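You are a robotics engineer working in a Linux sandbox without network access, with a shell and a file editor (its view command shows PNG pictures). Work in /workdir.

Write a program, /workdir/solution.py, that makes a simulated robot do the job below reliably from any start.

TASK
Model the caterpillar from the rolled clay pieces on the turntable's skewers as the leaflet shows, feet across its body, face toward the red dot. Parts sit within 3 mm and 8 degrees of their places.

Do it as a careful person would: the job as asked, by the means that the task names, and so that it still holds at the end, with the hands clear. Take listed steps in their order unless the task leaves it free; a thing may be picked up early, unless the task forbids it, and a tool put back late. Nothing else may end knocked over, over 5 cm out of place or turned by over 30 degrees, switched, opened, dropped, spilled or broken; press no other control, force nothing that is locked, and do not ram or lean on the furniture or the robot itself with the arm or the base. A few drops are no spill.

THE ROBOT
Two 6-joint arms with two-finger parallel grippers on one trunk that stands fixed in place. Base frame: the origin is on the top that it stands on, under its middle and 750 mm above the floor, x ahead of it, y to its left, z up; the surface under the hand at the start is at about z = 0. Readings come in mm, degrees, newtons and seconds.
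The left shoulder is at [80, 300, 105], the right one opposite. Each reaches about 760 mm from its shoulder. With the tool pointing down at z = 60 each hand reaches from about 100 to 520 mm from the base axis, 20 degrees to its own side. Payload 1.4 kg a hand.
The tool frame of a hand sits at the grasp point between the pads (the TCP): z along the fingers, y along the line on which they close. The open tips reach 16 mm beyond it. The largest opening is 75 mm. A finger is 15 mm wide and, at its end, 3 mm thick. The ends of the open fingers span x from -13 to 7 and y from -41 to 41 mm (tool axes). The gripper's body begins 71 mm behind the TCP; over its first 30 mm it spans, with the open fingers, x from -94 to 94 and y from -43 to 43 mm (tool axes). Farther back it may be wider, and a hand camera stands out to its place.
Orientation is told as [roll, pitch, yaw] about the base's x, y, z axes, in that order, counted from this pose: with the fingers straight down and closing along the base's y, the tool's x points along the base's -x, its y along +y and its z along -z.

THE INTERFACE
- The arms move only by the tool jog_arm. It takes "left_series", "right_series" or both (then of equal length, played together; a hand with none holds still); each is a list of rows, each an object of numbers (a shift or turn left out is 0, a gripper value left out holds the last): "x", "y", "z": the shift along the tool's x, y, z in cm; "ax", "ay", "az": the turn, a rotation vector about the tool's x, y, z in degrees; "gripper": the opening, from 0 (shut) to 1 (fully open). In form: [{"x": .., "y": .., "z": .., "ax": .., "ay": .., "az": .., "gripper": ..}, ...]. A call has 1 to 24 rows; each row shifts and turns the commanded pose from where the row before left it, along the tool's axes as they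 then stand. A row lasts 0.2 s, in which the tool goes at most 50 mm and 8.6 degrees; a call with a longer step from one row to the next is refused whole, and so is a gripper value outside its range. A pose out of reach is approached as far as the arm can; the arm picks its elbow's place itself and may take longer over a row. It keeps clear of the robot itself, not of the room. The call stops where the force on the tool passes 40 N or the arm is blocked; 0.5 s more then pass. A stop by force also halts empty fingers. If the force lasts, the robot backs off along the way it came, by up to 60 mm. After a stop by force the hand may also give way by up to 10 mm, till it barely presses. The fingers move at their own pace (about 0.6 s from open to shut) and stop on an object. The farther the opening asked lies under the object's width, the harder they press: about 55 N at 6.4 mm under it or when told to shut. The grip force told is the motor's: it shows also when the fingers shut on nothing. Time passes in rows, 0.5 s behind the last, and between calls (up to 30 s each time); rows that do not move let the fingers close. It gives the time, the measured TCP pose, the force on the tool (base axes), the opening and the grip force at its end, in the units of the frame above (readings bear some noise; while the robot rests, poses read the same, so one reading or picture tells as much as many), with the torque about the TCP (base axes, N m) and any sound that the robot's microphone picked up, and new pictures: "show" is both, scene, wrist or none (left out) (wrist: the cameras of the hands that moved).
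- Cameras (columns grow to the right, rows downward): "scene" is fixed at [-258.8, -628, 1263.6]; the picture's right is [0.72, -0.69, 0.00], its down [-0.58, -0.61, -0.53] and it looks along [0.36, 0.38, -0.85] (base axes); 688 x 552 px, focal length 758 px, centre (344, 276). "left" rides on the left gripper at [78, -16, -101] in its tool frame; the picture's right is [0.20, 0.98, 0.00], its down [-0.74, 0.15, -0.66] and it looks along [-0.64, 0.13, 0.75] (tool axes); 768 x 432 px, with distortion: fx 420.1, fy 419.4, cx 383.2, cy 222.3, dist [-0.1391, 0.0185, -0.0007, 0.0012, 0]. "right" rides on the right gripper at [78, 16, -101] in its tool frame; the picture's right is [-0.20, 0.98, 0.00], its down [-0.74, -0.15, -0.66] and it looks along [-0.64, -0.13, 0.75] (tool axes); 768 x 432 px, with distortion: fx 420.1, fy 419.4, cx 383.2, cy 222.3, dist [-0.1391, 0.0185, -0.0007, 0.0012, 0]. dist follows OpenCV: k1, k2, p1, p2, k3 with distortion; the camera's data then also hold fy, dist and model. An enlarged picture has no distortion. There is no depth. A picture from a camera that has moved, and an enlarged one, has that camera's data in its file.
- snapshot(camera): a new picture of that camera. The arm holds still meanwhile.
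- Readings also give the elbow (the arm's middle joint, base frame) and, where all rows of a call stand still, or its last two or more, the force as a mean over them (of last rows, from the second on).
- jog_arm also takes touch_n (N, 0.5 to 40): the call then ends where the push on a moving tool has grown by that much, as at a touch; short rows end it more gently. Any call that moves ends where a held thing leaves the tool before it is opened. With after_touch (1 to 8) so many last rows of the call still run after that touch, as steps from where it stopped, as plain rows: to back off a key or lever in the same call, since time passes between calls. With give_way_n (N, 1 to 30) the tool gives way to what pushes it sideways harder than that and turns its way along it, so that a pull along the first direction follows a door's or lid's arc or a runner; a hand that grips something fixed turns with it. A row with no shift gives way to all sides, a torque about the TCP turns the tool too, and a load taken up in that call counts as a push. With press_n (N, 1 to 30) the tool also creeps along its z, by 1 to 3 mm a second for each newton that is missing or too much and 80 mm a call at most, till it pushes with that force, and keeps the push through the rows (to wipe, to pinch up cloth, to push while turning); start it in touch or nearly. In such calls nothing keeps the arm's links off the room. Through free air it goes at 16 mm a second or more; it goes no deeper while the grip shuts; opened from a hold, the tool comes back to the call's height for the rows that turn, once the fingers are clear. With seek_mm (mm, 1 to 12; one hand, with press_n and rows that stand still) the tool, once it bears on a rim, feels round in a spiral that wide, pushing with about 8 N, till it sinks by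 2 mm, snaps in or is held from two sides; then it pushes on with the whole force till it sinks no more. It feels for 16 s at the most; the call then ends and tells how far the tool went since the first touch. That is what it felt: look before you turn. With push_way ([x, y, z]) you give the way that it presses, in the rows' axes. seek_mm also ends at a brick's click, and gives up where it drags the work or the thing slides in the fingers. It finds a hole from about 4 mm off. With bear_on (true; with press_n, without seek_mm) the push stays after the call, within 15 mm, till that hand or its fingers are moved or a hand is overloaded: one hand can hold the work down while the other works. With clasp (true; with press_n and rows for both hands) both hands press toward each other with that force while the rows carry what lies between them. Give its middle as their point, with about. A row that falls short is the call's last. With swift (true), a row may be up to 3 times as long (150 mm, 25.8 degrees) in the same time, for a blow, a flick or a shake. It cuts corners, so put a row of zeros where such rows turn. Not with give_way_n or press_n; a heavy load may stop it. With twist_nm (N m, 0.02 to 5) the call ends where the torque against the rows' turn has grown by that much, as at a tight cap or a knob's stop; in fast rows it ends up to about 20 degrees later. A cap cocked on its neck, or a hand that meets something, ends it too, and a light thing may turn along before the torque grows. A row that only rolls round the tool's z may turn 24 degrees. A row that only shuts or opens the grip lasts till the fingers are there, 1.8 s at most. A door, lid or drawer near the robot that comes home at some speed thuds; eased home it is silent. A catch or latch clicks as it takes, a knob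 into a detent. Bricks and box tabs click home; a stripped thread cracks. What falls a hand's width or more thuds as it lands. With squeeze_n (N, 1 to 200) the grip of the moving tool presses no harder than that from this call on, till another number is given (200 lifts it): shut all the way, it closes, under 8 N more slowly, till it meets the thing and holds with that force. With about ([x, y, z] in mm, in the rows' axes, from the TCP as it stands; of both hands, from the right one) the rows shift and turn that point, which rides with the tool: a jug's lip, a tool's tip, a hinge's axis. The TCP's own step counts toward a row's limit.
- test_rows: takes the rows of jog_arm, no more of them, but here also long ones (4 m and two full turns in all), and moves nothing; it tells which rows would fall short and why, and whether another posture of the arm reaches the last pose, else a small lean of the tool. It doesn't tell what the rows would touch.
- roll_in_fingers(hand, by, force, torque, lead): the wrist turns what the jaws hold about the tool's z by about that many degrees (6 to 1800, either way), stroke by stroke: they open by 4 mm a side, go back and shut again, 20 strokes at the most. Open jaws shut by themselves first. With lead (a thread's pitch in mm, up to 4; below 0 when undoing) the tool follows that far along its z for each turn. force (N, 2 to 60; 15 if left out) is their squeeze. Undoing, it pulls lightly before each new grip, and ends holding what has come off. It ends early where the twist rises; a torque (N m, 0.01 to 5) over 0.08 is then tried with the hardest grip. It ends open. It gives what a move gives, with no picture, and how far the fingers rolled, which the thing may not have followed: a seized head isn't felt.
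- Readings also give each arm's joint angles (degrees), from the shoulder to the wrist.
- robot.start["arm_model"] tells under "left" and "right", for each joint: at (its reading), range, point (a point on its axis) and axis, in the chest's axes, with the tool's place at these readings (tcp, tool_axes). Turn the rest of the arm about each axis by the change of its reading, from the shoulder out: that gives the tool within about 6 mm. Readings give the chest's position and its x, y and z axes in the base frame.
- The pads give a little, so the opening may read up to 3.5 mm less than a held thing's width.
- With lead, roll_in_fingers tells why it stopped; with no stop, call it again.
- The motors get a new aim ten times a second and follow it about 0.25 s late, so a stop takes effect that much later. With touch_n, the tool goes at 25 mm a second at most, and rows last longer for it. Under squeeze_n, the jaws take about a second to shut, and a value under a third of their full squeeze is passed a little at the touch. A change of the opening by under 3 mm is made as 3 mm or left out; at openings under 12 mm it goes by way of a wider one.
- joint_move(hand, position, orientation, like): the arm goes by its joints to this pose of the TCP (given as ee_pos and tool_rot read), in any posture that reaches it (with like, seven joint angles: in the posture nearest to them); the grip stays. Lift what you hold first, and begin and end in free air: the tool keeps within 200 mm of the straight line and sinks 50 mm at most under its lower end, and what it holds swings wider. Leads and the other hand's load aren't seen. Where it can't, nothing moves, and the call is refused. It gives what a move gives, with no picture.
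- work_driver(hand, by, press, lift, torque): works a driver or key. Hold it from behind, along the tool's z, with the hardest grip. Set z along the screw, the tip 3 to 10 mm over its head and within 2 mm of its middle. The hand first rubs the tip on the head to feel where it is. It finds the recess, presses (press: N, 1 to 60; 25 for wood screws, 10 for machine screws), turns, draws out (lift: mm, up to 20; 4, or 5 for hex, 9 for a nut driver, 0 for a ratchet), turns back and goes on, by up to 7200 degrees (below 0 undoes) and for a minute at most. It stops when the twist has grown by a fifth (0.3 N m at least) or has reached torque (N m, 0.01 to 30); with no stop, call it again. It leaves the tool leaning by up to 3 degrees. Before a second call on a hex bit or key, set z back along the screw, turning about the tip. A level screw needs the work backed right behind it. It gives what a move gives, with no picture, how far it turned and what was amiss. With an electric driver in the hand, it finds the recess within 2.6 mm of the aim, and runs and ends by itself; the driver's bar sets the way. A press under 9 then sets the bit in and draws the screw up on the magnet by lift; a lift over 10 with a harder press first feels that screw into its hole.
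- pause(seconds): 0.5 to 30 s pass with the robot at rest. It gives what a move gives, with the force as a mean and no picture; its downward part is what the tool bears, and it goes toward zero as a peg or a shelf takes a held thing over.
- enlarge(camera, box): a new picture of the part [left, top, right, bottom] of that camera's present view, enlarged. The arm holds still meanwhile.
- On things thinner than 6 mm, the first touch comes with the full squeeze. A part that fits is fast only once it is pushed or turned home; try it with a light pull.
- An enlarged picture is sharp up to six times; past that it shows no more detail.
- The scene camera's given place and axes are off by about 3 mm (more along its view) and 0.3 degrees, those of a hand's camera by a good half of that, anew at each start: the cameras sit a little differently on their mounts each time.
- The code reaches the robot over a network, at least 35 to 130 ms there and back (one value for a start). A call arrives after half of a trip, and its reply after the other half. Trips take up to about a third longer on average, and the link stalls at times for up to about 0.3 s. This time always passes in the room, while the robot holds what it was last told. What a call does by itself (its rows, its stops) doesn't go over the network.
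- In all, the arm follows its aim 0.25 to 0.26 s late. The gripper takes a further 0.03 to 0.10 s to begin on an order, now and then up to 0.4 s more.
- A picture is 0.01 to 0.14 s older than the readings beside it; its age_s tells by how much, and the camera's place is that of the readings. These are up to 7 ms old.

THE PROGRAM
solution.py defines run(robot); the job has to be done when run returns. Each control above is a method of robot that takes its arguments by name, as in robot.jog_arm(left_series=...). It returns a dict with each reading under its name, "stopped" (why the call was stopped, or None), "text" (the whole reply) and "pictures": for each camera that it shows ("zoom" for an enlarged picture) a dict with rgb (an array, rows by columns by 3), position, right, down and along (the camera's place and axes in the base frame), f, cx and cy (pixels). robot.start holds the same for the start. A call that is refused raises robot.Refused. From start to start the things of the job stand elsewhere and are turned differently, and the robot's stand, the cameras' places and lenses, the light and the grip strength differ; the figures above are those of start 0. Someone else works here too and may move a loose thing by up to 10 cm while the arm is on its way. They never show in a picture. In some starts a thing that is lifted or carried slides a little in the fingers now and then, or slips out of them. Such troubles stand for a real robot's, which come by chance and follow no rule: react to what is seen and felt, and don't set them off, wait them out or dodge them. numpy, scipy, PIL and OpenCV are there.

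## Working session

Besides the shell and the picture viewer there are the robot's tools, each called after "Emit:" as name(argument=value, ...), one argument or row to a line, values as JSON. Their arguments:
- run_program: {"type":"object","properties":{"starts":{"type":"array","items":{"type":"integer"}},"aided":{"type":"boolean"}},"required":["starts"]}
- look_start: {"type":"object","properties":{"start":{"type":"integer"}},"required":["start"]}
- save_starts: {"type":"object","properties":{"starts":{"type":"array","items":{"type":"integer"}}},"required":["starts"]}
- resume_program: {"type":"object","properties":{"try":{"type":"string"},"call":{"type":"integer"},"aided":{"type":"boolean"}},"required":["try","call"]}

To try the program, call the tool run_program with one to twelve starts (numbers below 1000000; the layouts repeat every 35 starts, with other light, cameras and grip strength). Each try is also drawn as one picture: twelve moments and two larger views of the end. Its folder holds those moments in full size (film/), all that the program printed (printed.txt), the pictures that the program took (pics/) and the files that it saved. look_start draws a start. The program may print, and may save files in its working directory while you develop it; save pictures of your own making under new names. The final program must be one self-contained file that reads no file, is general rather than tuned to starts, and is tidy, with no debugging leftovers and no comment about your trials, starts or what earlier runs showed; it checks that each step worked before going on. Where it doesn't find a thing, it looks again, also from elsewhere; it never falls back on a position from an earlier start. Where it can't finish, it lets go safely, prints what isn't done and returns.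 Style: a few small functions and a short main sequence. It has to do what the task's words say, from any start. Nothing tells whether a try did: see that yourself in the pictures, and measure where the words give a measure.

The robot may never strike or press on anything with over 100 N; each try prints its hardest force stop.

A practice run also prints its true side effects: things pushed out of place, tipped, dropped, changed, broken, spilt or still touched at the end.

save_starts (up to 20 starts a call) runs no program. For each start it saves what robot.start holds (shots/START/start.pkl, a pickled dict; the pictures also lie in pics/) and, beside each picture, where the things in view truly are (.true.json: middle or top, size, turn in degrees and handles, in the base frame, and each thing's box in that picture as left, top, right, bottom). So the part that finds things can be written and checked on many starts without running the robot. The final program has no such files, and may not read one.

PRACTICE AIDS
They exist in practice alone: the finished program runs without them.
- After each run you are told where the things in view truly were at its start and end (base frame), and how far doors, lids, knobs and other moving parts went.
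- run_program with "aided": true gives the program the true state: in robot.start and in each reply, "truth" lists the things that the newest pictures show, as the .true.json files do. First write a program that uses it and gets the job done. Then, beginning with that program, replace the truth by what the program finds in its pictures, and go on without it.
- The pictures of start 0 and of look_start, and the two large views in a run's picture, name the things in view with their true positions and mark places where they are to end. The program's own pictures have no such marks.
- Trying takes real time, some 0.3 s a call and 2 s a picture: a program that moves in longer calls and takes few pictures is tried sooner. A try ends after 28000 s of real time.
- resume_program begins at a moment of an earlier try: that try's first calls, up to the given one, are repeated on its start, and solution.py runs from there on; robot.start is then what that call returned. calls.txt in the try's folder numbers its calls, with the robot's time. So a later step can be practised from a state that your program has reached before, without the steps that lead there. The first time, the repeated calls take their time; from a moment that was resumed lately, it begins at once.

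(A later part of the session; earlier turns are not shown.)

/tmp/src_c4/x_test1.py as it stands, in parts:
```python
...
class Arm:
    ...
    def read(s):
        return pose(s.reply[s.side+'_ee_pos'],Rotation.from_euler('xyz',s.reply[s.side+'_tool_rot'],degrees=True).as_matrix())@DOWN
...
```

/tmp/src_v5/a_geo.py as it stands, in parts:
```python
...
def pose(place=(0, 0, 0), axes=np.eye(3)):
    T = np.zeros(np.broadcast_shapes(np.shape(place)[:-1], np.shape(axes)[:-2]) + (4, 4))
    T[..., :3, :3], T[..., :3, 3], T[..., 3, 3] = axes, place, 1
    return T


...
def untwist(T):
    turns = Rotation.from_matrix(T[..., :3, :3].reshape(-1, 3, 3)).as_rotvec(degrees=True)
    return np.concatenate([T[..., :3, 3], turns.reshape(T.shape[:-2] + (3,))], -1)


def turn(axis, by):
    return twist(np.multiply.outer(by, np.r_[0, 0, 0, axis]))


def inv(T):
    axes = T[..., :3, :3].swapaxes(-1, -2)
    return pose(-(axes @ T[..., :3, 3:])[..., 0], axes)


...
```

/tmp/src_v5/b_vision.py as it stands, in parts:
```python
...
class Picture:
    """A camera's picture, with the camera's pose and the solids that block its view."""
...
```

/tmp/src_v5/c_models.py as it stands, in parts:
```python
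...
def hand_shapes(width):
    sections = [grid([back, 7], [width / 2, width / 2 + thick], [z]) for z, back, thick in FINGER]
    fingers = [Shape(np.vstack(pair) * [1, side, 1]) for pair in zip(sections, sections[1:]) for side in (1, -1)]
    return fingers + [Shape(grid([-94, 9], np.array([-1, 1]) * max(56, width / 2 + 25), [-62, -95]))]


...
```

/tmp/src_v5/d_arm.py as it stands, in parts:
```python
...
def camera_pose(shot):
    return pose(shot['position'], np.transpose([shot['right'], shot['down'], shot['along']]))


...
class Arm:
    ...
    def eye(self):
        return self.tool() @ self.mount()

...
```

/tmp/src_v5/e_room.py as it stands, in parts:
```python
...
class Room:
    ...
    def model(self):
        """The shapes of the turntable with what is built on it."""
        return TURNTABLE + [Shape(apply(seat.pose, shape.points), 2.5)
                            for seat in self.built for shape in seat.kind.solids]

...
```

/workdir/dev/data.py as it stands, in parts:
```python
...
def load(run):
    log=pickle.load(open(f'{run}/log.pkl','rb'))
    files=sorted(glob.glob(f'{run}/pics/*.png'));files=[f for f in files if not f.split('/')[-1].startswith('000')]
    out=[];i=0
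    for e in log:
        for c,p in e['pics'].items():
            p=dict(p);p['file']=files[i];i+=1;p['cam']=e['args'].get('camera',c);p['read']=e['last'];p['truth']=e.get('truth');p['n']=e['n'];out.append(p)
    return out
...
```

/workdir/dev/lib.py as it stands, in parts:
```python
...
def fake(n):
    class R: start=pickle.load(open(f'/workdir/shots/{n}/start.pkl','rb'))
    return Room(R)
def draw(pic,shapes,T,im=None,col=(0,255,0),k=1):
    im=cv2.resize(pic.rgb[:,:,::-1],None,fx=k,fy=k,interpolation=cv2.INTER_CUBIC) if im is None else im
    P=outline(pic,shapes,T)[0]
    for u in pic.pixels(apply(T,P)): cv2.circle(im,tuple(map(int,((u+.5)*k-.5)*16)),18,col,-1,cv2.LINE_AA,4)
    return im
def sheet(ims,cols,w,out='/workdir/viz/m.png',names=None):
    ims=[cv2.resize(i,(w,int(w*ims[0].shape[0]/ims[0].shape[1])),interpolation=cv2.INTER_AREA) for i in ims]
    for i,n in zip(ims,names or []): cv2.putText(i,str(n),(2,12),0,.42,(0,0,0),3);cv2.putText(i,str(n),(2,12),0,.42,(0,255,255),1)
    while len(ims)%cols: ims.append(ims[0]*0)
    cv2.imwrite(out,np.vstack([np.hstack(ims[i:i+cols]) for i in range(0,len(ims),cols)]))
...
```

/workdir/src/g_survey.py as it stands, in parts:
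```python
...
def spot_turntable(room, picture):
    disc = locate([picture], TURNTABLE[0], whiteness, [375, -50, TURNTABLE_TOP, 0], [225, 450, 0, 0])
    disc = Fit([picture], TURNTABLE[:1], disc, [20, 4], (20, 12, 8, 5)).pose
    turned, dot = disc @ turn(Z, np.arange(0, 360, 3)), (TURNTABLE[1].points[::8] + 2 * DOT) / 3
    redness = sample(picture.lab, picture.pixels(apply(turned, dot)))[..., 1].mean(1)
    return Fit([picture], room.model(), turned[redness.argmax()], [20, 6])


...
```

```bash
cd /workdir && python3 dev/sheet.py 065_start279 0 120 0 8; cat src/d_arm.py; cat dev/lib.py; cat src/y_dev.py | head -120
```

```text
39


# ---------------------------------------------------------------- the arms

class Trouble(Exception):
    """A step did not work out; looking again and another attempt may help."""


class OutOfReach(Trouble):
    """No posture was found for a step."""


class Crowded(Trouble):
    """There is no room for the fingers round a part."""


class Stopped(Trouble):
    """A move ended early."""


# How far the readings may be off: the arm's base, its joints' zeros, their sag per N m, the camera's mount.
DOUBTS = np.r_[30, 30, 1.5, 0.5, 0.7, 5, 0.6, 0.6, 2, 2, 2, 0.02, 0.1, 0.3, 0.6, 5, 1.7, 1.7, 1.7, 0.17, 0.17, 0.17]
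PLAY = np.array([0.6, 0.6, 0.4, 0.1, 0.1, 0.15])  # what these errors leave unexplained in a view
CLEAR_RAY = unit(np.array([0, -0.27, 1]))  # the part of a hand camera's view that lies clear of the fingers


def camera_pose(shot):
    return pose(shot['position'], np.transpose([shot['right'], shot['down'], shot['along']]))


def rows_through(poses):
    return [dict(zip(('x', 'y', 'z', 'ax', 'ay', 'az'), (row / [10, 10, 10, 1, 1, 1]).tolist()))
            for row in untwist(inv(poses[:-1]) @ poses[1:])]


class Arm:
    """One arm, moved in true poses: it learns from the turntable's looks how its readings are off."""

    def __init__(self, robot, side):
        self.robot, self.side, self.reply = robot, side, robot.start
        self.lens = robot.start['pictures'][side]
        self.given_mount = inv(self.reading()) @ camera_pose(self.lens)
        self.load = None
        self.forget()

    def forget(self):
        self.errors, self.doubt, self.cast = np.zeros(len(DOUBTS)), np.diag(DOUBTS ** 2), 0

    def reading(self):
        axes = Rotation.from_euler('xyz', self.reply[self.side + '_tool_rot'], degrees=True).as_matrix()
        return pose(self.reply[self.side + '_ee_pos'], axes) @ DOWN

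    def width(self):
        return self.reply[self.side + '_gripper_width']

    def force(self):
        return np.array(self.reply[self.side + '_wrist_force'])

    def holds(self):
        return self.width() > 8

    def base(self):
        return BASES[self.side] @ twist(self.errors[..., :6])

    def mount(self):
        return self.given_mount @ twist(self.errors[..., 16:])

    def joint_errors(self, q):
        return np.insert(self.errors[..., 6:11] + self.errors[..., 11:16] * gravity_torques(q)[1:], 0, 0, -1)

    def joints(self):
        q = backward(BASES[self.side], self.reading())
        return q + self.joint_errors(q)

    def tool(self):
        return forward(self.base(), self.joints())

    def eye(self):
        return self.tool() @ self.mount()

    def limits(self, margin=0):
        zeros = np.r_[0, self.errors[6:11]]
        return LOWEST + zeros + margin, HIGHEST + zeros - margin

    def room(self, q):
        lowest, highest = self.limits()
        return np.minimum(q - lowest, highest - q).min(-1)

    def learn(self, fit, truth):
        """A Kalman step from a thing that was seen at fit.pose and stands at truth; False if that cannot be."""
        seen, start, count = inv(self.eye()) @ fit.pose, self.errors, len(DOUBTS)
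        noise = np.linalg.inv(fit.certainty) + np.diag(PLAY ** 2)
        for _ in range(3):
            errors = self.errors
            self.errors = errors + np.vstack([np.zeros(count), np.eye(count) * 1e-3])
            misses = untwist(inv(truth) @ self.eye() @ seen)
            slopes = (misses[1:] - misses[0]).T / 1e-3
            miss = misses[0] + slopes @ (start - errors)
            spread = slopes @ self.doubt @ slopes.T + noise
            gain = self.doubt @ slopes.T @ np.linalg.inv(spread)
            self.errors = start - gain @ miss
        if miss @ np.linalg.solve(spread, miss) > 8 ** 2:
            self.errors = start
            return False
        self.doubt = self.doubt - gain @ slopes @ self.doubt
        return True

    def jog(self, rows, **options):
        try:
            self.reply = self.robot.jog_arm(**{self.side + '_series': rows}, **options)
        except self.robot.Refused as refusal:
            raise Trouble(f'the {self.side} arm refused: {refusal}') from refusal
        if self.reply['stopped']:
            raise Stopped(f"the {self.side} arm stopped: {self.reply['stopped']}")

    def as_read(self, path):
        """The readings along true joint angles that begin at the present ones."""
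        poses = forward(BASES[self.side], np.array([q - self.joint_errors(q - self.joint_errors(q)) for q in path]))
        poses[0] = self.reading()
        return poses

    def reaches(self, tools):
        """Whether the robot's own body leaves the way through these tool poses free."""
        first, *rest = backward(self.base(), np.array(tools))
        rows = rows_through(self.as_read([*np.linspace(self.joints(), first, 14), *rest]))
        with suppress(self.robot.Refused):
            return 'short' not in self.robot.test_rows(**{self.side + '_series': rows})['text']

    def follow(self, path, step, **options):
        poses = self.as_read(path)
        steps = untwist(inv(poses[:-1]) @ poses[1:])
        time = np.r_[0, np.cumsum(np.maximum(norm(steps[:, :3]) / step, norm(steps[:, 3:]) / 7) + 1e-9)]
        index, share = np.divmod(np.interp(np.linspace(0, time[-1], int(time[-1]) + 2), time, range(len(poses))), 1)
        index = index.astype(int)
        poses = poses[index] @ twist(np.vstack([steps, np.zeros(6)])[index] * share[:, None])
        for first in range(0, len(poses) - 1, 24):
            leg = poses[first:first + 25]
            self.jog(rows_through(leg), **options)
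            if gap(self.reading(), leg[-1])[0] > 25:
                raise OutOfReach(f'the {self.side} arm falls short')

    def straight(self, goal, within=np.inf, step=15, **options):
        """Go in a straight line, then take up what the soft joints leave of the way; if held up, stop pushing."""
        way = untwist(inv(self.tool()) @ goal)
        path = backward(self.base(), self.tool() @ twist(np.linspace(0, way, 2 + int(norm(way[:3]) / 10))))
        if self.room(path[-1]) < -2:
            raise OutOfReach(f'the {self.side} arm cannot reach there')
        free, lead = self.force(), np.zeros(3)
        self.follow(path, step, **options)
        for _ in range(7):
            miss = apply(inv(self.tool()), goal[:3, 3])
            lead += miss
            if norm(miss) < within:
                return
            if min(norm(self.force()), norm(self.force() - free)) > 4.5 or norm(lead) > 20:
                return self.jog(rows_through(pose([lead / 2, 0 * lead])))
            self.jog(rows_through(pose([0 * miss, miss])), **options)

    def shift(self, by):
        self.jog(rows_through(pose(np.linspace(0, by @ self.tool()[:3, :3], 7))))

    def grip(self, width, squeeze=5):
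        self.jog([{'gripper': float(np.clip(width / 75, 0, 1))}], squeeze_n=squeeze)

    def look(self, point=None, radius=40):
        """A picture of the whole view, or one enlarged to show so many mm round a point."""
        size = np.array(self.lens['rgb'].shape[1::-1])
        middle = half = size / 2
        if point is not None:
            seen = apply(inv(self.eye()), point)
            flat = seen[:2] / seen[2]
            middle = flat * np.polyval([*self.lens['dist'][1::-1], 1], flat @ flat) * self.lens['f']
            half = half * np.clip(radius * self.lens['f'] / seen[2] / half[1], 1 / 6, 1)
            middle = np.clip(middle + [self.lens['cx'], self.lens['cy']], half, size - half)
        box = np.r_[middle - half, middle + half].round().astype(int).tolist()
        shot = self.robot.enlarge(camera=self.side, box=box)['pictures']['zoom']
        picture = Picture(shot, self.eye(), [(hand_shapes(self.width()), self.tool())], self.cast)
        if self.load and point is None:
            return picture.behind(self.load.kind.solids, self.tool() @ self.load.pose)
        return picture
import pickle,time,glob,json,os,sys
for _f in sorted(glob.glob('/workdir/src/[a-w]_*.py')): exec(compile(open(_f).read(),_f,'exec'))
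np.set_printoptions(precision=2,suppress=True,linewidth=200)
def log(run):
    run=sorted(glob.glob(f'/workdir/runs/{run}*'))[0];L=pickle.load(open(run+'/log.pkl','rb'))
    for e in L: e['path']=run+'/'+e['file']
    return L
def picture(e): return Picture(dict(e,rgb=cv2.imread(e['path'])[:,:,::-1].copy()),e['eye'],[(hand_shapes(e['width']),e['tool'])],e.get('cast',0))
def fake(n):
    class R: start=pickle.load(open(f'/workdir/shots/{n}/start.pkl','rb'))
    return Room(R)
def draw(pic,shapes,T,im=None,col=(0,255,0),k=1):
    im=cv2.resize(pic.rgb[:,:,::-1],None,fx=k,fy=k,interpolation=cv2.INTER_CUBIC) if im is None else im
    P=outline(pic,shapes,T)[0]
    for u in pic.pixels(apply(T,P)): cv2.circle(im,tuple(map(int,((u+.5)*k-.5)*16)),18,col,-1,cv2.LINE_AA,4)
    return im
def sheet(ims,cols,w,out='/workdir/viz/m.png',names=None):
    ims=[cv2.resize(i,(w,int(w*ims[0].shape[0]/ims[0].shape[1])),interpolation=cv2.INTER_AREA) for i in ims]
    for i,n in zip(ims,names or []): cv2.putText(i,str(n),(2,12),0,.42,(0,0,0),3);cv2.putText(i,str(n),(2,12),0,.42,(0,255,255),1)
    while len(ims)%cols: ims.append(ims[0]*0)
    cv2.imwrite(out,np.vstack([np.hstack(ims[i:i+cols]) for i in range(0,len(ims),cols)]))
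def crop(pic,im,c,r):
    u=pic.pixels(np.array(c,float));s=r*pic.f/apply(inv(pic.pose),np.array(c,float))[2]/200
    return cv2.warpAffine(im,np.array([[s,0,u[0]-200*s],[0,s,u[1]-200*s]]),(400,400),flags=cv2.INTER_CUBIC|cv2.WARP_INVERSE_MAP)
RUNS=('012','013_start3','013_start9','013_start14','013_start39')
def truths(L): return pickle.load(open(os.path.dirname(L[0]['path'])+'/truth.pkl','rb'))
def furniture(L):
    T=truths(L);t=[t for t in T if 'turntable' in t['name']][0];TT=pose([*t['centre'][:2],46])@turn(Z,t['yaw'])
    b=[t for t in T if 'board' in t['name']];B=pose([*b[0]['centre'][:2],0])@turn(Z,b[0]['yaw']+90) if b else pose([t['centre'][0]-20,t['centre'][1],0])
    return TT,B,B@pose([167.5,-14,0])
def replay(L,TT,shapes,verbose=False):
    """redo the calibration from the 'cal' pictures and set every entry's eye and tool"""
    room=fake(0);sig=[]
    for arm in room.arms:
        mine=[e for e in L if e['side']==arm.side];arm.given_mount=mine[0]['given_mount']
        for e in mine:
            if e['tag']!='cal': continue
            arm.reading=lambda:e['reading'];pic=picture(e);seen=inv(pic.pose)@TT;pic.pose=arm.eye();pic.blockers=[(hand_shapes(75),arm.tool())]
            fit=max((Fit([pic],shapes,g,[20,6]) for g in (slide(pic,shapes,pic.pose@seen,45),pic.pose@seen)),key=lambda f:f.quality)
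            if fit.quality>.65: sig.append(arm.learn(fit,TT))
        for e in mine: arm.reading=lambda:e['reading'];e['eye'],e['tool']=arm.eye(),arm.tool()
        if verbose: print(arm.errors)
    return sig
KIND={k.name:k for k in KINDS}
def show(run,idx,cols=4,w=480,overlay=True):
    L=log(run);ims=[];names=[]
    for i in idx:
        f=glob.glob(os.path.dirname(L[0]['path'])+f'/v{i:03d}_*')[0];im=cv2.imread(f)
        if i<len(L) and overlay:
            for k,g,s,T,q,m in L[i].get('fits',[]): im=draw(picture(L[i]),KIND[k].shapes,T,im)
        ims.append(im);names.append(os.path.basename(f)[:-4])
    sheet(ims,cols,w,names=names)
def state(e):
    """the room as it was at a logged picture"""
    room=fake(0);room.turntable,room.board,room.leaflet=e['turntable'],e['board'],e['leaflet'];room.built=SEATS[:e['built']]
    room.loose=[Part(KIND[k],T,s) for k,T,s in e['loose']]
    for a,er in zip(room.arms,e['errors']): a.errors=er
    return room
def att(T): return f'pitch {np.degrees(np.arcsin(T[2,0])):.0f} slant {np.degrees(np.arcsin(T[2,1])):.0f} yaw {np.degrees(np.arctan2(T[1,1],T[0,1])):.0f}'

import resource,pickle,time,sys,traceback
np.set_printoptions(precision=1,suppress=True,linewidth=200)
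LOG=[];DEV={'t':0,'calls':0,'room':None,'truth':None}
NAMES={'pair of clay feet':FEET,'grey clay ball':GREY,'red clay ball':RED,'cream clay ball':CREAM,'brown clay ball':BROWN,'yellow clay bobble':BOBBLE,'blue clay collar':COLLAR,'green clay head':HEAD,'red clay feeler':FEELER}
_file=open('dev.txt','w')
def note(*a): print(f"[{DEV['calls']} t{DEV['t']:.0f} v{len(LOG)-1}]",*a,file=_file,flush=True)
class Spy:
    def __init__(s,robot): s.robot=robot;s.start=robot.start;s.Refused=robot.Refused
    def __getattr__(s,name):
        def call(**k):
            r=getattr(s.robot,name)(**k);DEV['calls']+=name!='test_rows';DEV['t']=r.get('t',DEV['t'])
            if r.get('pictures'): DEV['truth']=r.get('truth')
            if name=='test_rows' and 'short' in r['text'] and DEV.get('balk')!=DEV['calls']: DEV['balk']=DEV['calls'];note('      balk',r['text'][:110])
            if r.get('stopped'): note('STOP',r['stopped'])
            if 'sound' in r.get('text','').lower(): note('SOUND',[l for l in r['text'].split('\n') if 'sound' in l.lower()])
            return r
        return call
_look=Arm.look
def look(arm,point=None,radius=40):
    pic=_look(arm,point,radius);fr=sys._getframe(1);tag=fr.f_code.co_name
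    if tag=='look_again': tag=fr.f_back.f_code.co_name
    f=f'v{len(LOG):03d}_{tag}.jpg';room=DEV['room']
    LOG.append(dict(file=f,tag=tag,f=pic.f,cx=pic.centre[0],cy=pic.centre[1],eye=pic.pose,tool=arm.tool(),width=arm.width(),side=arm.side,truth=DEV['truth'],reading=arm.reading(),point=point,cast=arm.cast,call=DEV['calls'],
        load=arm.load and (arm.load.kind.name,arm.load.pose.copy()),turntable=room.turntable,board=room.board,leaflet=room.leaflet,built=len(room.built),loose=[(p.kind.name,p.pose,p.score) for p in room.loose],errors=[a.errors.copy() for a in room.arms],fits=[]))
    cv2.imwrite(f,pic.rgb[:,:,::-1],[cv2.IMWRITE_JPEG_QUALITY,97,cv2.IMWRITE_JPEG_SAMPLING_FACTOR,cv2.IMWRITE_JPEG_SAMPLING_FACTOR_444])
    if len(LOG)%10==0: pickle.dump(LOG,open('log.pkl','wb'))
    return pic
Arm.look=look
_init=Room.__init__
def init(s,robot): _init(s,robot);DEV['room']=s
Room.__init__=init
_recognise=recognise
def recognise(picture,kind,guess,spread):
    fit=_recognise(picture,kind,guess,spread);LOG[-1]['fits'].append((kind.name,guess,spread,fit.pose,fit.quality,fit.marks))
    T=[t for t in DEV['truth'] or [] if NAMES.get(t['name']) is kind];t=min(T,key=lambda t:norm(t['centre']-fit.pose[:3,3]),default=None)
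    note('  ',LOG[-1]['tag'],kind.name,f'q{fit.quality:.2f} m{fit.marks} at',fit.pose[:3,3],f'tilt {angle(fit.pose[:3,2],Z):.0f} moved',(fit.pose-guess)[:3,3],f'{kind.difference(fit.pose,guess):.1f}',*(('true',t['centre'],t['tilt'],t['yaw']) if t else ()))
    return fit
_straight=Arm.straight
def straight(arm,goal,within=np.inf,*a,**k):
    n=DEV['calls'];L=sys._getframe(1).f_locals
    if 'left' in L and 'way' in L and within==1.5: DEV['seq']+=_step(L)+[tilts()];note('NUDGED',*DEV['seq'])
    try: return _straight(arm,goal,within,*a,**k)
    finally:
        if within<100: note('      straight',within,DEV['calls']-n,'err',(arm.tool()-goal)[:3,3],f'{gap(arm.tool(),goal)[1]:.1f}deg F',np.array(arm.reply[arm.side+'_wrist_force']),arm.width())
Arm.straight=straight
def spy(name,show):
    f=globals()[name]
    def g(*a,**k):
        try: r=f(*a,**k)
        except Trouble as e: note(name,'TROUBLE',type(e).__name__,e,[f.name for f in traceback.extract_tb(e.__traceback__) if f.name!='g']);raise
        s=show(r,*a)
        if s: note(name,*s)
        return r
    globals()[name]=g
def att(T): return f'pitch {np.degrees(np.arcsin(T[2,0]*.999999)):.0f} slant {np.degrees(np.arcsin(T[2,1])):.0f}'
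spy('best_grasp',lambda r,room,part,on:(part.kind.name,f"{DEV['cost']:.1f}",r[0].side,att(r[1]),r[2]))
spy('grasp_costs',lambda r,*a:DEV.update(cost=r[1].min()) or (('MAKESHIFT',r[1].min()) if len(r[0])>1 else None))
spy('best_seating',lambda r,*a:(att(r[0]),r[1]) if r else ('none',))
spy('best_rest',lambda r,room,arm,on:(r[:3,3],att(r),f'tilt {angle((r@arm.load.pose)[:3,2],Z):.0f}'))
spy('sight_turntable',lambda r,room,arm:(untwist(inv(room.turntable)@r),))
spy('calibrate',lambda r,room,arm:(arm.side,arm.errors,arm.cast*100))
spy('survey',lambda r,room:(len(room.loose),*[f'{p.kind.name[:5]} {p.score:.2f} {p.pose[:2,3].astype(int)}' for p in room.loose]))
spy('inspect',lambda r,room,seat:(seat.kind.name,r[1],(untwist(inv(room.turntable@seat.pose)@r[0].pose)) if r[0] else None,tilts()))
def tilts():
    F=sorted([t for t in DEV['truth'] or [] if 'feeler' in t['name'] and 165<t['centre'][2]<250],key=lambda t:-t['centre'][1])
    return '/'.join(str(t['tilt']) for t in F)
def _nudge_note(r,room,part,lean):
    w=r[2]@room.turntable[:3,:3];DEV['seq']=['xy'[abs(w).argmax()]+'-+'[int(w.sum()>0)],r[0].side[0]+att(r[1]).replace('pitch ','').replace(' slant ','/')];return (r[0].side,lean,r[2],att(r[1]))
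spy('best_nudge',_nudge_note)
spy('best_shove',lambda r,room,part:(part.kind.name,r[0].side,att(r[1]),'tip',apply(r[1],(1,0,16)),'way',r[2]))
def _step(L):
    if L['knob'] is None: return ['lost']
    k=L['lean']+(L['knob']-L['before'])[:3,3];return [f"{(L['arm'].tool()-L['start'])[:3,3]@L['way']:.1f}:{k@L['way']:.1f},{np.cross(Z,L['way'])@k:.1f}"]
_shift=Arm.shift
def shift(arm,by): DEV['seq']+=_step(sys._getframe(1).f_locals);_shift(arm,by)
Arm.shift=shift
_low=Room.low_way
def low_way(room,arm,goal):
    t=time.process_time()
    try: p=_low(room,arm,goal)
    except Trouble as e: note('low_way NONE');raise
    T=forward(arm.base(),p);note('low_way',f'{time.process_time()-t:.1f}s clear {np.min(room.clearances(arm,p,arm.width(),load=arm.load),0)[1:-1].min():.0f} z',T[::3,2,3].astype(int));return p
Room.low_way=low_way
spy('sight_seat',lambda r,*a:DEV.update(goal=r))
spy('put_on',lambda r,room,seat:(seat.kind.name,'DONE',f'cpu {time.process_time():.0f} rss {resource.getrusage(0).ru_maxrss//1024}'))
for _n in ('recover','verify'): spy(_n,lambda *a:None)
for _n in ('straighten','search','nudge','make_room','shove'): spy(_n,lambda *a:('done',))
_run=run
def run(robot):
    pickle.dump(robot.start,open('start.pkl','wb'))
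    try: _run(Spy(robot))
    except Exception: note(traceback.format_exc());print(traceback.format_exc()[-600:])
    pickle.dump(LOG,open('log.pkl','wb'));print('built',len(DEV['room'].built),'t',DEV['t'],'calls',DEV['calls'],'pics',len(LOG))
def resumed(robot,run,index):
    import glob,os
    run=glob.glob(f'/workdir/runs/{run}')[0];L=pickle.load(open(run+'/log.pkl','rb'));e=L[index]
    class R: start=pickle.load(open(run+'/start.pkl' if os.path.exists(run+'/start.pkl') else f"/workdir/shots/{run.split('start')[1]}/start.pkl",'rb'))
    room=Room(R);K={k.name:k for k in KINDS};K['feet']=FEET;spy=Spy(robot)
    room.turntable,room.board,room.leaflet=e['turntable'],e['board'],e['leaflet'];room.built={s:s.pose for s in SEATS[:e['built']]};room.true=dict.fromkeys(room.built,True)
    room.loose=[Part(K[k],T,s) for k,T,s in e['loose']];room.unseen=np.zeros((0,3))
    for a,er in zip(room.arms,e['errors']):
        a.errors,a.robot,a.reply=er,spy,robot.start;a.cast=[x['cast'] for x in L if x['side']==a.side][-1]
        if a.side==e['side']: room.busy=a;a.load=e['load'] and Part(K[e['load'][0]],e['load'][1])
    return room
def truth(name,near):
    return min([t for t in DEV['truth'] if name in t['name']],key=lambda t:norm(np.subtract(t['centre'],near)))
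```

View /workdir/viz/m.png

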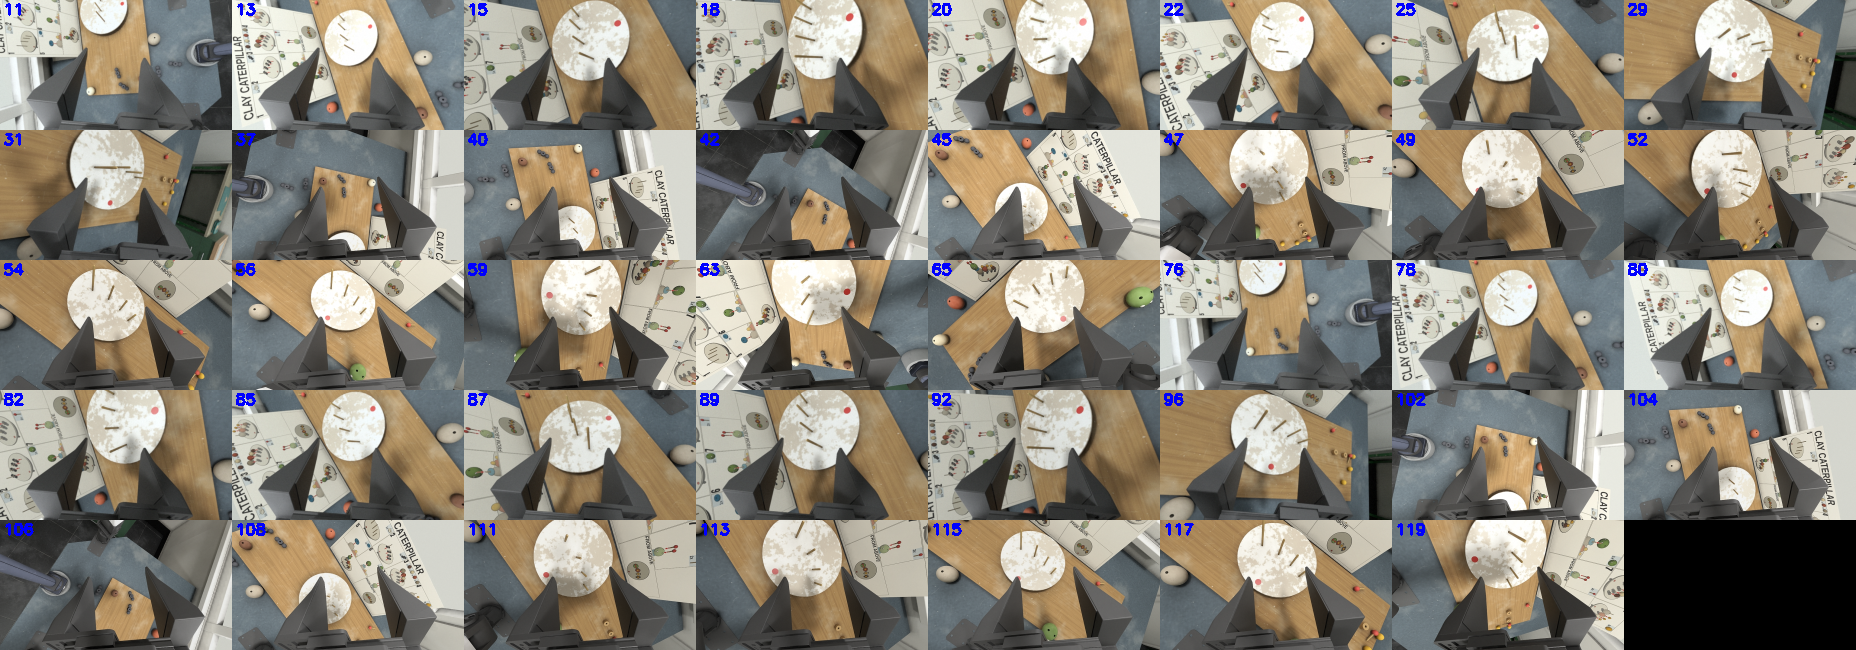

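```bash
cd /workdir && cat > /tmp/tt3.py <<'E'
exec(open('/workdir/dev/lib.py').read())
room=fake(14);room.turntable=pose([376,-256,46])@turn(Z,-90)
ims=[];names=[]
for run,ns in (('065_start279',(11,40,45,47,49,52,54,56,59,63,65,104,108,111)),):
  for n in ns:
    j=json.load(open(f'/workdir/runs/{run}/pics/{n:03d}_zoom.json'));j['rgb']=cv2.imread(f'/workdir/runs/{run}/pics/{n:03d}_zoom.png')[:,:,::-1].copy()
    arm=room.arms[n>35];eye=camera_pose(j);pic=Picture(j,eye,[(hand_shapes(75),eye@inv(arm.given_mount))],0)
    for k in range(2):
        f=spot_turntable(room,pic);print(n,f'q{f.quality:.2f}',f.hits.sum(),f.hits[f.numbers==1].sum(),(f.numbers==1).sum(),untwist(inv(room.turntable)@f.pose).round(1))
    if n in(11,40,45,108): ims.append(draw(pic,room.model(),f.pose));names.append(n)
sheet(ims,2,900,names=names)
E
python3 /tmp/tt3.py; cat src/b_vision.py; grep -n "def overlook" -A14 src/*.py; grep -n "calibrate\|find_turntable" src/*.py
```

```text
11 q0.97 325 18 27 [-1.7 -2.2  3.9 -0.4 -1.   0.1]
11 q0.96 324 18 27 [-1.7 -2.2  3.9 -0.4 -1.   0.1]
40 q0.82 126 0 0 [ 12.3 -29.2 -12.6  -6.3  -1.3  -7. ]
40 q0.82 126 0 0 [ 12.3 -29.2 -12.7  -6.3  -1.3  -7. ]
45 q0.79 169 12 24 [ -5.7 -28.7 -14.6  -3.6   2.8  89. ]
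45 q0.79 169 12 24 [ -5.7 -28.7 -14.6  -3.6   2.8  89. ]
47 q0.99 316 15 15 [  2.9 -16.7 -11.5  -6.    0.   -1.3]
47 q0.99 316 15 15 [  2.9 -16.7 -11.5  -6.    0.   -1.3]
49 q1.00 291 0 0 [ -8.2 -11.5 -13.5  -6.2   2.   -1.3]
49 q0.33 94 0 3 [-12.6 -10.   -0.6  -0.3  -5.9  -1.6]
52 q0.32 129 4 29 [ -0.5 -35.1  -6.3   3.1   3.  -47.5]
52 q0.32 128 6 29 [ -0.7 -35.1  -5.8   2.8   2.7 -47.8]
54 q0.35 142 5 25 [ -14.7   -1.8  -15.    -4.2    1.  -116.3]
54 q0.34 141 5 25 [ -14.7   -1.8  -15.    -4.2    1.  -116.3]
56 q0.99 441 23 23 [-23.6  -3.8 -12.9  -4.7   3.8   0.4]
56 q0.99 441 23 23 [-23.6  -3.8 -12.9  -4.7   3.8   0.4]
59 q0.99 348 26 26 [ -6.8 -13.   -7.2  -6.7   1.3  -1.3]
59 q0.99 348 26 26 [ -6.8 -13.   -7.2  -6.7   1.3  -1.3]
63 q0.98 320 26 26 [ 14.5 -14.   -9.3  -5.   -2.4  -1.3]
63 q0.98 319 26 26 [ 14.5 -14.   -9.3  -5.   -2.4  -1.3]
65 q1.00 383 24 24 [24.6  1.9 -9.2 -3.  -3.5 -0.9]
65 q1.00 383 24 24 [24.6  1.9 -9.2 -3.  -3.5 -0.9]
104 q0.63 95 0 0 [ 11.2 -30.5 -16.9  -2.9   2.2  13.3]
104 q0.62 94 0 0 [ 11.2 -30.5 -17.   -2.9   2.2  13.3]
108 q0.77 167 13 24 [ -6.  -28.  -14.8  -4.1   3.5  88.9]
108 q0.76 166 12 24 [ -6.  -28.  -14.8  -4.    3.4  88.9]
111 q1.00 295 18 18 [ -3.5 -15.  -11.3  -6.3   1.   -1.4]
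111 q1.00 295 18 18 [ -3.5 -15.  -11.3  -6.3   1.   -1.4]


# ---------------------------------------------------------------- fitting models to pictures

def lathe(profile, at=(0, 0, 0), count=48):
    """The points of (radius, height) rings round the z axis."""
    a = np.arange(count) * 2 * np.pi / count
    return np.vstack([np.c_[r * np.cos(a), r * np.sin(a), np.full(count, z)] for r, z in profile]) + at


def oval(radius, half_height, floor=-np.inf):
    return [(radius * np.cos(a), max(floor, half_height * np.sin(a)))
            for a in np.linspace(-np.pi / 2, np.pi / 2, 33)]


BEARINGS = np.vstack([lathe([(np.cos(a), np.sin(a)) for a in np.radians([-60, -30, 0, 30, 60])], count=16), Z, -Z])


class Shape:
    """A convex solid, or a flat mark that shows only from the side it is facing."""

    def __init__(self, points, spacing=1.4, facing=None):
        self.points, self.spacing, self.facing = np.asarray(points, float), spacing, facing
        self.faces = BEARINGS
        if facing is None and len(points) <= 64:
            self.faces = unit(np.unique(ConvexHull(points).equations[:, :3].round(4), axis=0))
        self.extent = (self.points @ self.faces.T).max(0)

    def hides(self, eye, points, margin=0):
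        along = (points - eye) @ self.faces.T + 1e-9
        t = (self.extent + margin - self.faces @ eye) / along
        return np.where(along < 0, t, 0).max(1) < np.where(along > 0, t, 1).min(1).clip(max=1)

    def distance(self, points):
        """A lower bound of the distance from the solid."""
        away = norm(points - points.clip(self.points.min(0), self.points.max(0)))
        near = away < 70
        beyond = (points[near] @ self.faces.T - self.extent).max(-1)
        away[near] = np.where(beyond > 0, np.maximum(away[near], beyond), beyond)
        return away


def sample(image, pixels, how=cv2.INTER_LINEAR):
    count = pixels.size // 2
    rows = np.resize(np.float32(pixels), (count // 512 + 1, 512, 2))
    values = cv2.remap(image, rows, None, how, borderMode=cv2.BORDER_REPLICATE)
    return values.reshape(-1, *image.shape[2:])[:count].reshape(pixels.shape[:-1] + image.shape[2:])


class Picture:
    """A camera's picture, with the camera's pose and the solids that block its view."""

    def __init__(self, shot, place, blockers=(), cast=0):
        self.rgb, self.pose, self.blockers = shot['rgb'], place, list(blockers)
        self.f, self.centre = shot['f'], np.array([shot['cx'], shot['cy']])
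        blurred = cv2.GaussianBlur(np.float32(self.rgb) / 255, (0, 0), 0.8 if self.f < 600 else 1.2)
        self.lab = cv2.cvtColor(blurred, cv2.COLOR_RGB2Lab)
        self.grain = 0.15 + np.median(norm(self.lab[2::4, ::4] - self.lab[:-2:4, ::4]))
        ratios = -np.diff(np.log(cv2.GaussianBlur(np.float32(self.rgb), (0, 0), 1.5) + 3))
        self.tints = np.float32(np.dstack([ratios, self.lab[..., 0] / 200]) - cast)  # log R/G, log G/B, lightness

    def behind(self, shapes, T):
        """The same picture, with what these solids cover taken as hidden."""
        other = copy(self)
        other.blockers = self.blockers + [(shapes, T)]
        return other

    def pixels(self, points):
        seen = apply(inv(self.pose), points)
        return seen[..., :2] / np.maximum(seen[..., 2:], 1) * self.f + self.centre

    def rays(self, pixels):
        flat = (pixels - self.centre) / self.f
        return unit(np.concatenate([flat, np.ones_like(flat[..., :1])], -1)) @ self.pose[:3, :3].T

    def shows(self, points):
        pixels = self.pixels(points)
        shown = ((pixels > 3) & (pixels < np.array(self.rgb.shape[1::-1]) - 4)).all(-1)
        for shapes, T in self.blockers:
            for shape in shapes:
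                shown &= ~shape.hides(apply(inv(T), self.pose[:3, 3]), apply(inv(T), points), 1)
        return shown

    def scale(self, point):
        return self.f / norm(point - self.pose[:3, 3])

    def contrast(self, pixels, normals, reach):
        """The change of colour along short lines through the pixels."""
        steps = np.arange(-reach - 1, reach + 1.1, 0.5)
        colours = sample(self.lab, pixels[:, None] + normals[:, None] * steps[:, None], cv2.INTER_CUBIC)
        return steps[2:-2], norm(colours[:, 4:] - colours[:, :-4])


def outline(picture, shapes, T):
    """Visible points on the model's contours, their outward normals in the picture and their shapes' numbers."""
    eye, rows = apply(inv(T), picture.pose[:3, 3]), [np.zeros((0, 6))]
    for i, shape in enumerate(shapes):
        if shape.facing is not None and unit(eye - shape.points.mean(0)) @ shape.facing < 0.3:
            continue
        pixels = picture.pixels(apply(T, shape.points))
        hull = cv2.convexHull(np.float32(pixels), returnPoints=False)[:, 0]
        hull = np.r_[hull, hull[0]]
        sides = np.diff(pixels[hull], axis=0)
        way = np.r_[0, np.cumsum(norm(sides) + 1e-9)]
        at = np.arange(0.01, way[-1], shape.spacing * min(picture.scale(apply(T, shape.points[0])), 50))
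        points = np.transpose([np.interp(at, way, c) for c in shape.points[hull].T])
        normals = unit(sides)[np.searchsorted(way, at) - 1][:, ::-1] * [1, -1]
        shown = picture.shows(apply(T, points))
        for other in shapes:
            if other is not shape and other.facing is None:
                shown &= ~other.hides(eye, points, 0 if shape.facing is None else -3.5)
        rows.append(np.c_[points, normals, np.full(len(at), i)][shown])
    rows = np.vstack(rows)
    return rows[:, :3], rows[:, 3:5], rows[:, 5].astype(int)


def nearest_edges(picture, pixels, normals, reach):
    """The edge points that lie within reach of some pixels along their normals, and how sharp they are."""
    steps, change = picture.contrast(pixels, normals, reach)
    before, middle, after = change[:, :-2], change[:, 1:-1], change[:, 2:]
    peaks = middle * ((middle >= before) & (middle > after))
    best = np.arange(len(pixels)), np.argmax(peaks / (peaks + 12) * np.exp(-(steps[1:-1] / reach) ** 2), 1)
    fine = 0.25 * (before - after)[best] / np.minimum((before + after - 2 * middle)[best], -1e-6)
    sharpness = (peaks[best] - np.percentile(change, 30, 1)).clip(min=0) / picture.grain
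    return pixels + normals * (steps[1:-1][best[1]] + fine.clip(-0.5, 0.5))[:, None], sharpness


def slide(picture, shapes, poses, reach):
    """Shift the model, from one pose or several, by up to so many pixels to where it best meets edges."""
    shifts, options = grid(*[np.arange(-reach, reach + 1, max(1, reach / 45))] * 2), []
    for T in poses.reshape(-1, 4, 4):
        points, normals, _ = outline(picture, shapes, T)
        if len(points) >= 10:
            steps, change = picture.contrast(picture.pixels(apply(T, points)), normals, reach * 1.5)
            index = np.rint((shifts @ normals.T - steps[0]) * 2).astype(int).clip(0, len(steps) - 1)
            scores = (change / (change + 3 * picture.grain))[np.arange(len(points)), index].mean(1)
            depth = apply(inv(picture.pose) @ T, points.mean(0))[2]
            options.append((scores.max(), pose(picture.pose[:3, :2] @ shifts[scores.argmax()] * depth / picture.f) @ T))
    return max(options, key=lambda option: option[0], default=(0, T))[1]


class Fit:
    """The pose at which a model's contours lie on the edges of some pictures, near a first guess."""

    def __init__(self, pictures, shapes, guess, spread, reaches=(12, 8, 5, 3, 3), start=None):
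        self.pose, prior = guess if start is None else start, np.diag(1 / np.repeat(spread, 6 // len(spread)) ** 2.0)
        self.certainty, self.hits, self.numbers = prior, np.zeros(0, bool), np.zeros(0, int)
        for reach in reaches:
            contours = [(picture, *outline(picture, shapes, self.pose)) for picture in pictures]
            matches = [(picture, points, normals, numbers,
                        *nearest_edges(picture, picture.pixels(apply(self.pose, points)), normals, reach))
                       for picture, points, normals, numbers in contours if len(points)]
            for scale in reach / np.arange(3, 7) if matches else ():
                slopes, misses, strength, self.numbers = map(np.concatenate, zip(*[self.misses(*m) for m in matches]))
                weights = strength / (strength + 4) / (1 + (misses / scale) ** 2) ** 2 / (2 * scale) ** 2
                self.certainty = slopes.T @ (slopes * weights[:, None]) + prior
                pull = slopes.T @ (weights * misses) - prior @ untwist(inv(guess) @ self.pose)
                self.pose = self.pose @ twist(np.linalg.solve(self.certainty, pull))
                self.hits = (abs(misses) < reach / 3) & (strength > 1.5)
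        self.marks = sum(self.hits[self.numbers == i].sum() > max(9, 0.65 * np.sum(self.numbers == i))
                         for i, shape in enumerate(shapes) if shape.facing is not None)
        self.score = self.hits.sum() - 0.45 * len(self.hits)
        self.quality = self.hits.sum() / max(len(self.hits), 25)

    def misses(self, picture, points, normals, numbers, edges, strength):
        relative = inv(picture.pose) @ self.pose
        seen = apply(relative, points)
        flat = seen[:, :2] / seen[:, 2:]
        slopes = np.c_[normals, -(normals * flat).sum(1)] * picture.f / seen[:, 2:] @ relative[:3, :3]
        return (np.c_[slopes, np.radians(np.cross(points, slopes))],
                ((edges - flat * picture.f - picture.centre) * normals).sum(1), strength, numbers)
src/e_room.py:27:def overlook(arm, yaw=70):
src/e_room.py-28-    """A high posture that looks down on the table; at this yaw it is out of the other arm's way."""
src/e_room.py-29-    side = 1 if arm.side == 'left' else -1
src/e_room.py-30-    return np.clip([yaw * side, 0, 65, 84, -30 * side, 110 * side], *arm.limits(4))
src/e_room.py-31-
src/e_room.py-32-
src/e_room.py-33-class Room:
src/e_room.py-34-    """What is known of the table and the work so far. One arm is busy at a time, while the other stands aside."""
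src/e_room.py-35-
src/e_room.py-36-    def __init__(self, robot):
src/e_room.py-37-        self.arms = [Arm(robot, side) for side in BASES]
src/e_room.py-38-        self.turntable = self.board = self.leaflet = self.busy = None
src/e_room.py-39-        self.loose, self.unseen = [], []  # parts that lie about, and places that no picture has shown well
src/e_room.py-40-        self.misses = []  # places from which a part failed to come up
src/e_room.py-41-        self.built = {}  # the seats that are filled, and how their parts stand on the turntable
src/g_survey.py:43:def find_turntable(room, arm):
src/g_survey.py:70:def calibrate(room, arm):
src/g_survey.py:73:    fit = find_turntable(room, arm)
src/g_survey.py:169:    seen, pictures = level(find_turntable(room, room.busy).pose), []
src/i_task.py:361:                calibrate(room, arm)
src/i_task.py:362:            if not room.arms[0].learn(find_turntable(room, room.arms[0]), room.turntable):
src/y_dev.py:62:spy('calibrate',lambda r,room,arm:(arm.side,arm.errors,arm.cast*100))
```

View /workdir/viz/m.png

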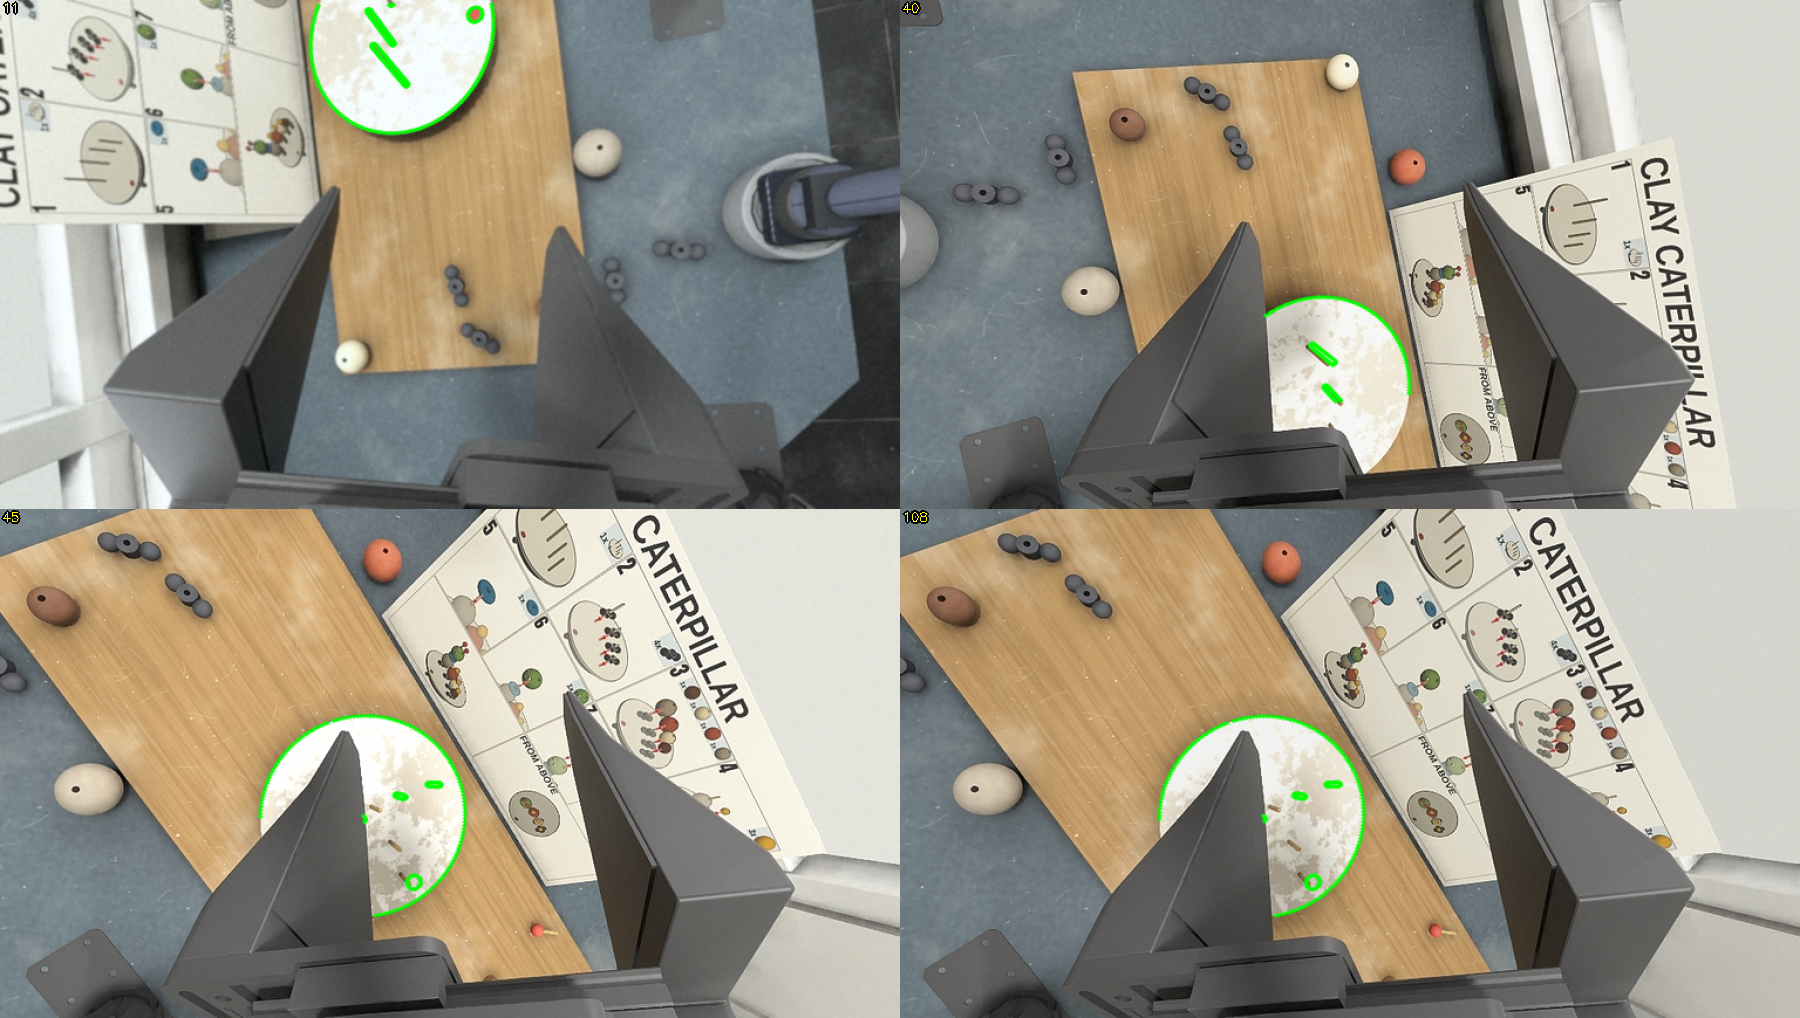

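```bash
cd /workdir && cat /tmp/tt2.py; sed -n 345,400p src/i_task.py; nproc; ls runs | wc -l; grep -n "DOT\b" src/c_models.py
```

```text
import os;os.environ['OMP_NUM_THREADS']=os.environ['OPENBLAS_NUM_THREADS']='1'
exec(open('/workdir/dev/lib.py').read());cv2.setNumThreads(1)
from multiprocessing import Pool
def job(d):
    try: L=log(d)
    except Exception: return []
    room=fake(0);out=[];S=[i for i,e in enumerate(L) if e['tag']=='survey' and e['built']==0][:10]
    if not S: return []
    TT=L[S[0]]['turntable']
    for i in [i for i,e in enumerate(L[:S[0]]) if e['tag']=='find_turntable']+S:
        e=L[i];f=spot_turntable(room,picture(e));err=untwist(inv(TT)@f.pose)
        out.append((d,i,e['tag'][0],e['side'][0],f.quality,f.hits.sum(),f.hits[f.numbers==1].sum(),(f.numbers==1).sum(),norm(err[:2]),err[5]))
    return out
D=[os.path.basename(d) for d in sorted(glob.glob('/workdir/runs/04[5789]*')+glob.glob('/workdir/runs/05[24]*'))]
with Pool(os.cpu_count()) as p: R=sum(p.map(job,D),[])
pickle.dump(R,open('/tmp/tt2.pkl','wb'))
ok=[r for r in R if r[4]>.65 and r[5]>150 and r[6]>7]
print(len(R),len(ok))
for r in sorted(ok,key=lambda r:r[6]): 
    if r[6]<19 or (r[2]=='s' and abs(r[9])>1.2): print(*r[:4],f'q{r[4]:.2f}',*r[5:8],f'{r[8]:.1f} {r[9]:.1f}')
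print(np.bincount([r[6] for r in ok]))
            arm.grip(0)
            arm.load = arm.load if arm.holds() else None
    survey(room)
    for arm in room.arms:
        if arm.load:
            set_down(room, arm, any_grip([arm]))


def prepare(room):
    """Calibrate both arms on the turntable and survey the table; begin anew if things move meanwhile."""
    for _ in range(5):
        try:
            room.turntable = None
            for arm in room.arms:
                room.travel(arm, overlook(arm))
            for arm in room.arms:
                calibrate(room, arm)
            if not room.arms[0].learn(find_turntable(room, room.arms[0]), room.turntable):
                raise Trouble('the turntable was moved')
            survey(room)
            return True
        except Trouble as trouble:
            print(f'{trouble}; looking again')
    return False


def build(room):
    """Put on the parts in their order and inspect them; after any trouble, look round and go on."""
    troubles, upset = [], False
    for _ in range(600):
        todo = room.doubted + [seat for seat in SEATS if seat not in room.built]
        if not todo or troubles.count(len(room.built)) > 9:
            return
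        try:
            if upset:
                recover(room)
            upset = False
            (verify if room.doubted else put_on)(room, todo[0])
        except Trouble as trouble:
            print(f'{trouble}; looking again')
            doubt(room, todo[0], np.inf)
            troubles.append(len(room.built))
            upset = True


def withdraw(room):
    """Set down what a hand still holds, and lift the hands clear."""
    for _ in range(3):
        with suppress(Trouble):
            if any(arm.load for arm in room.arms):
                recover(room)
            return room.travel(room.busy, overlook(room.busy))


def report(room):
    missing = [seat.kind.name for seat in SEATS if seat not in room.built]
2
178
39:DOT = np.array([0, -91.9, 0.2])
41:TURNTABLE = [Shape(lathe([(111.2, -0.4)], count=360), 4, Z), ring(7.9, DOT, Z, 2.2),
```

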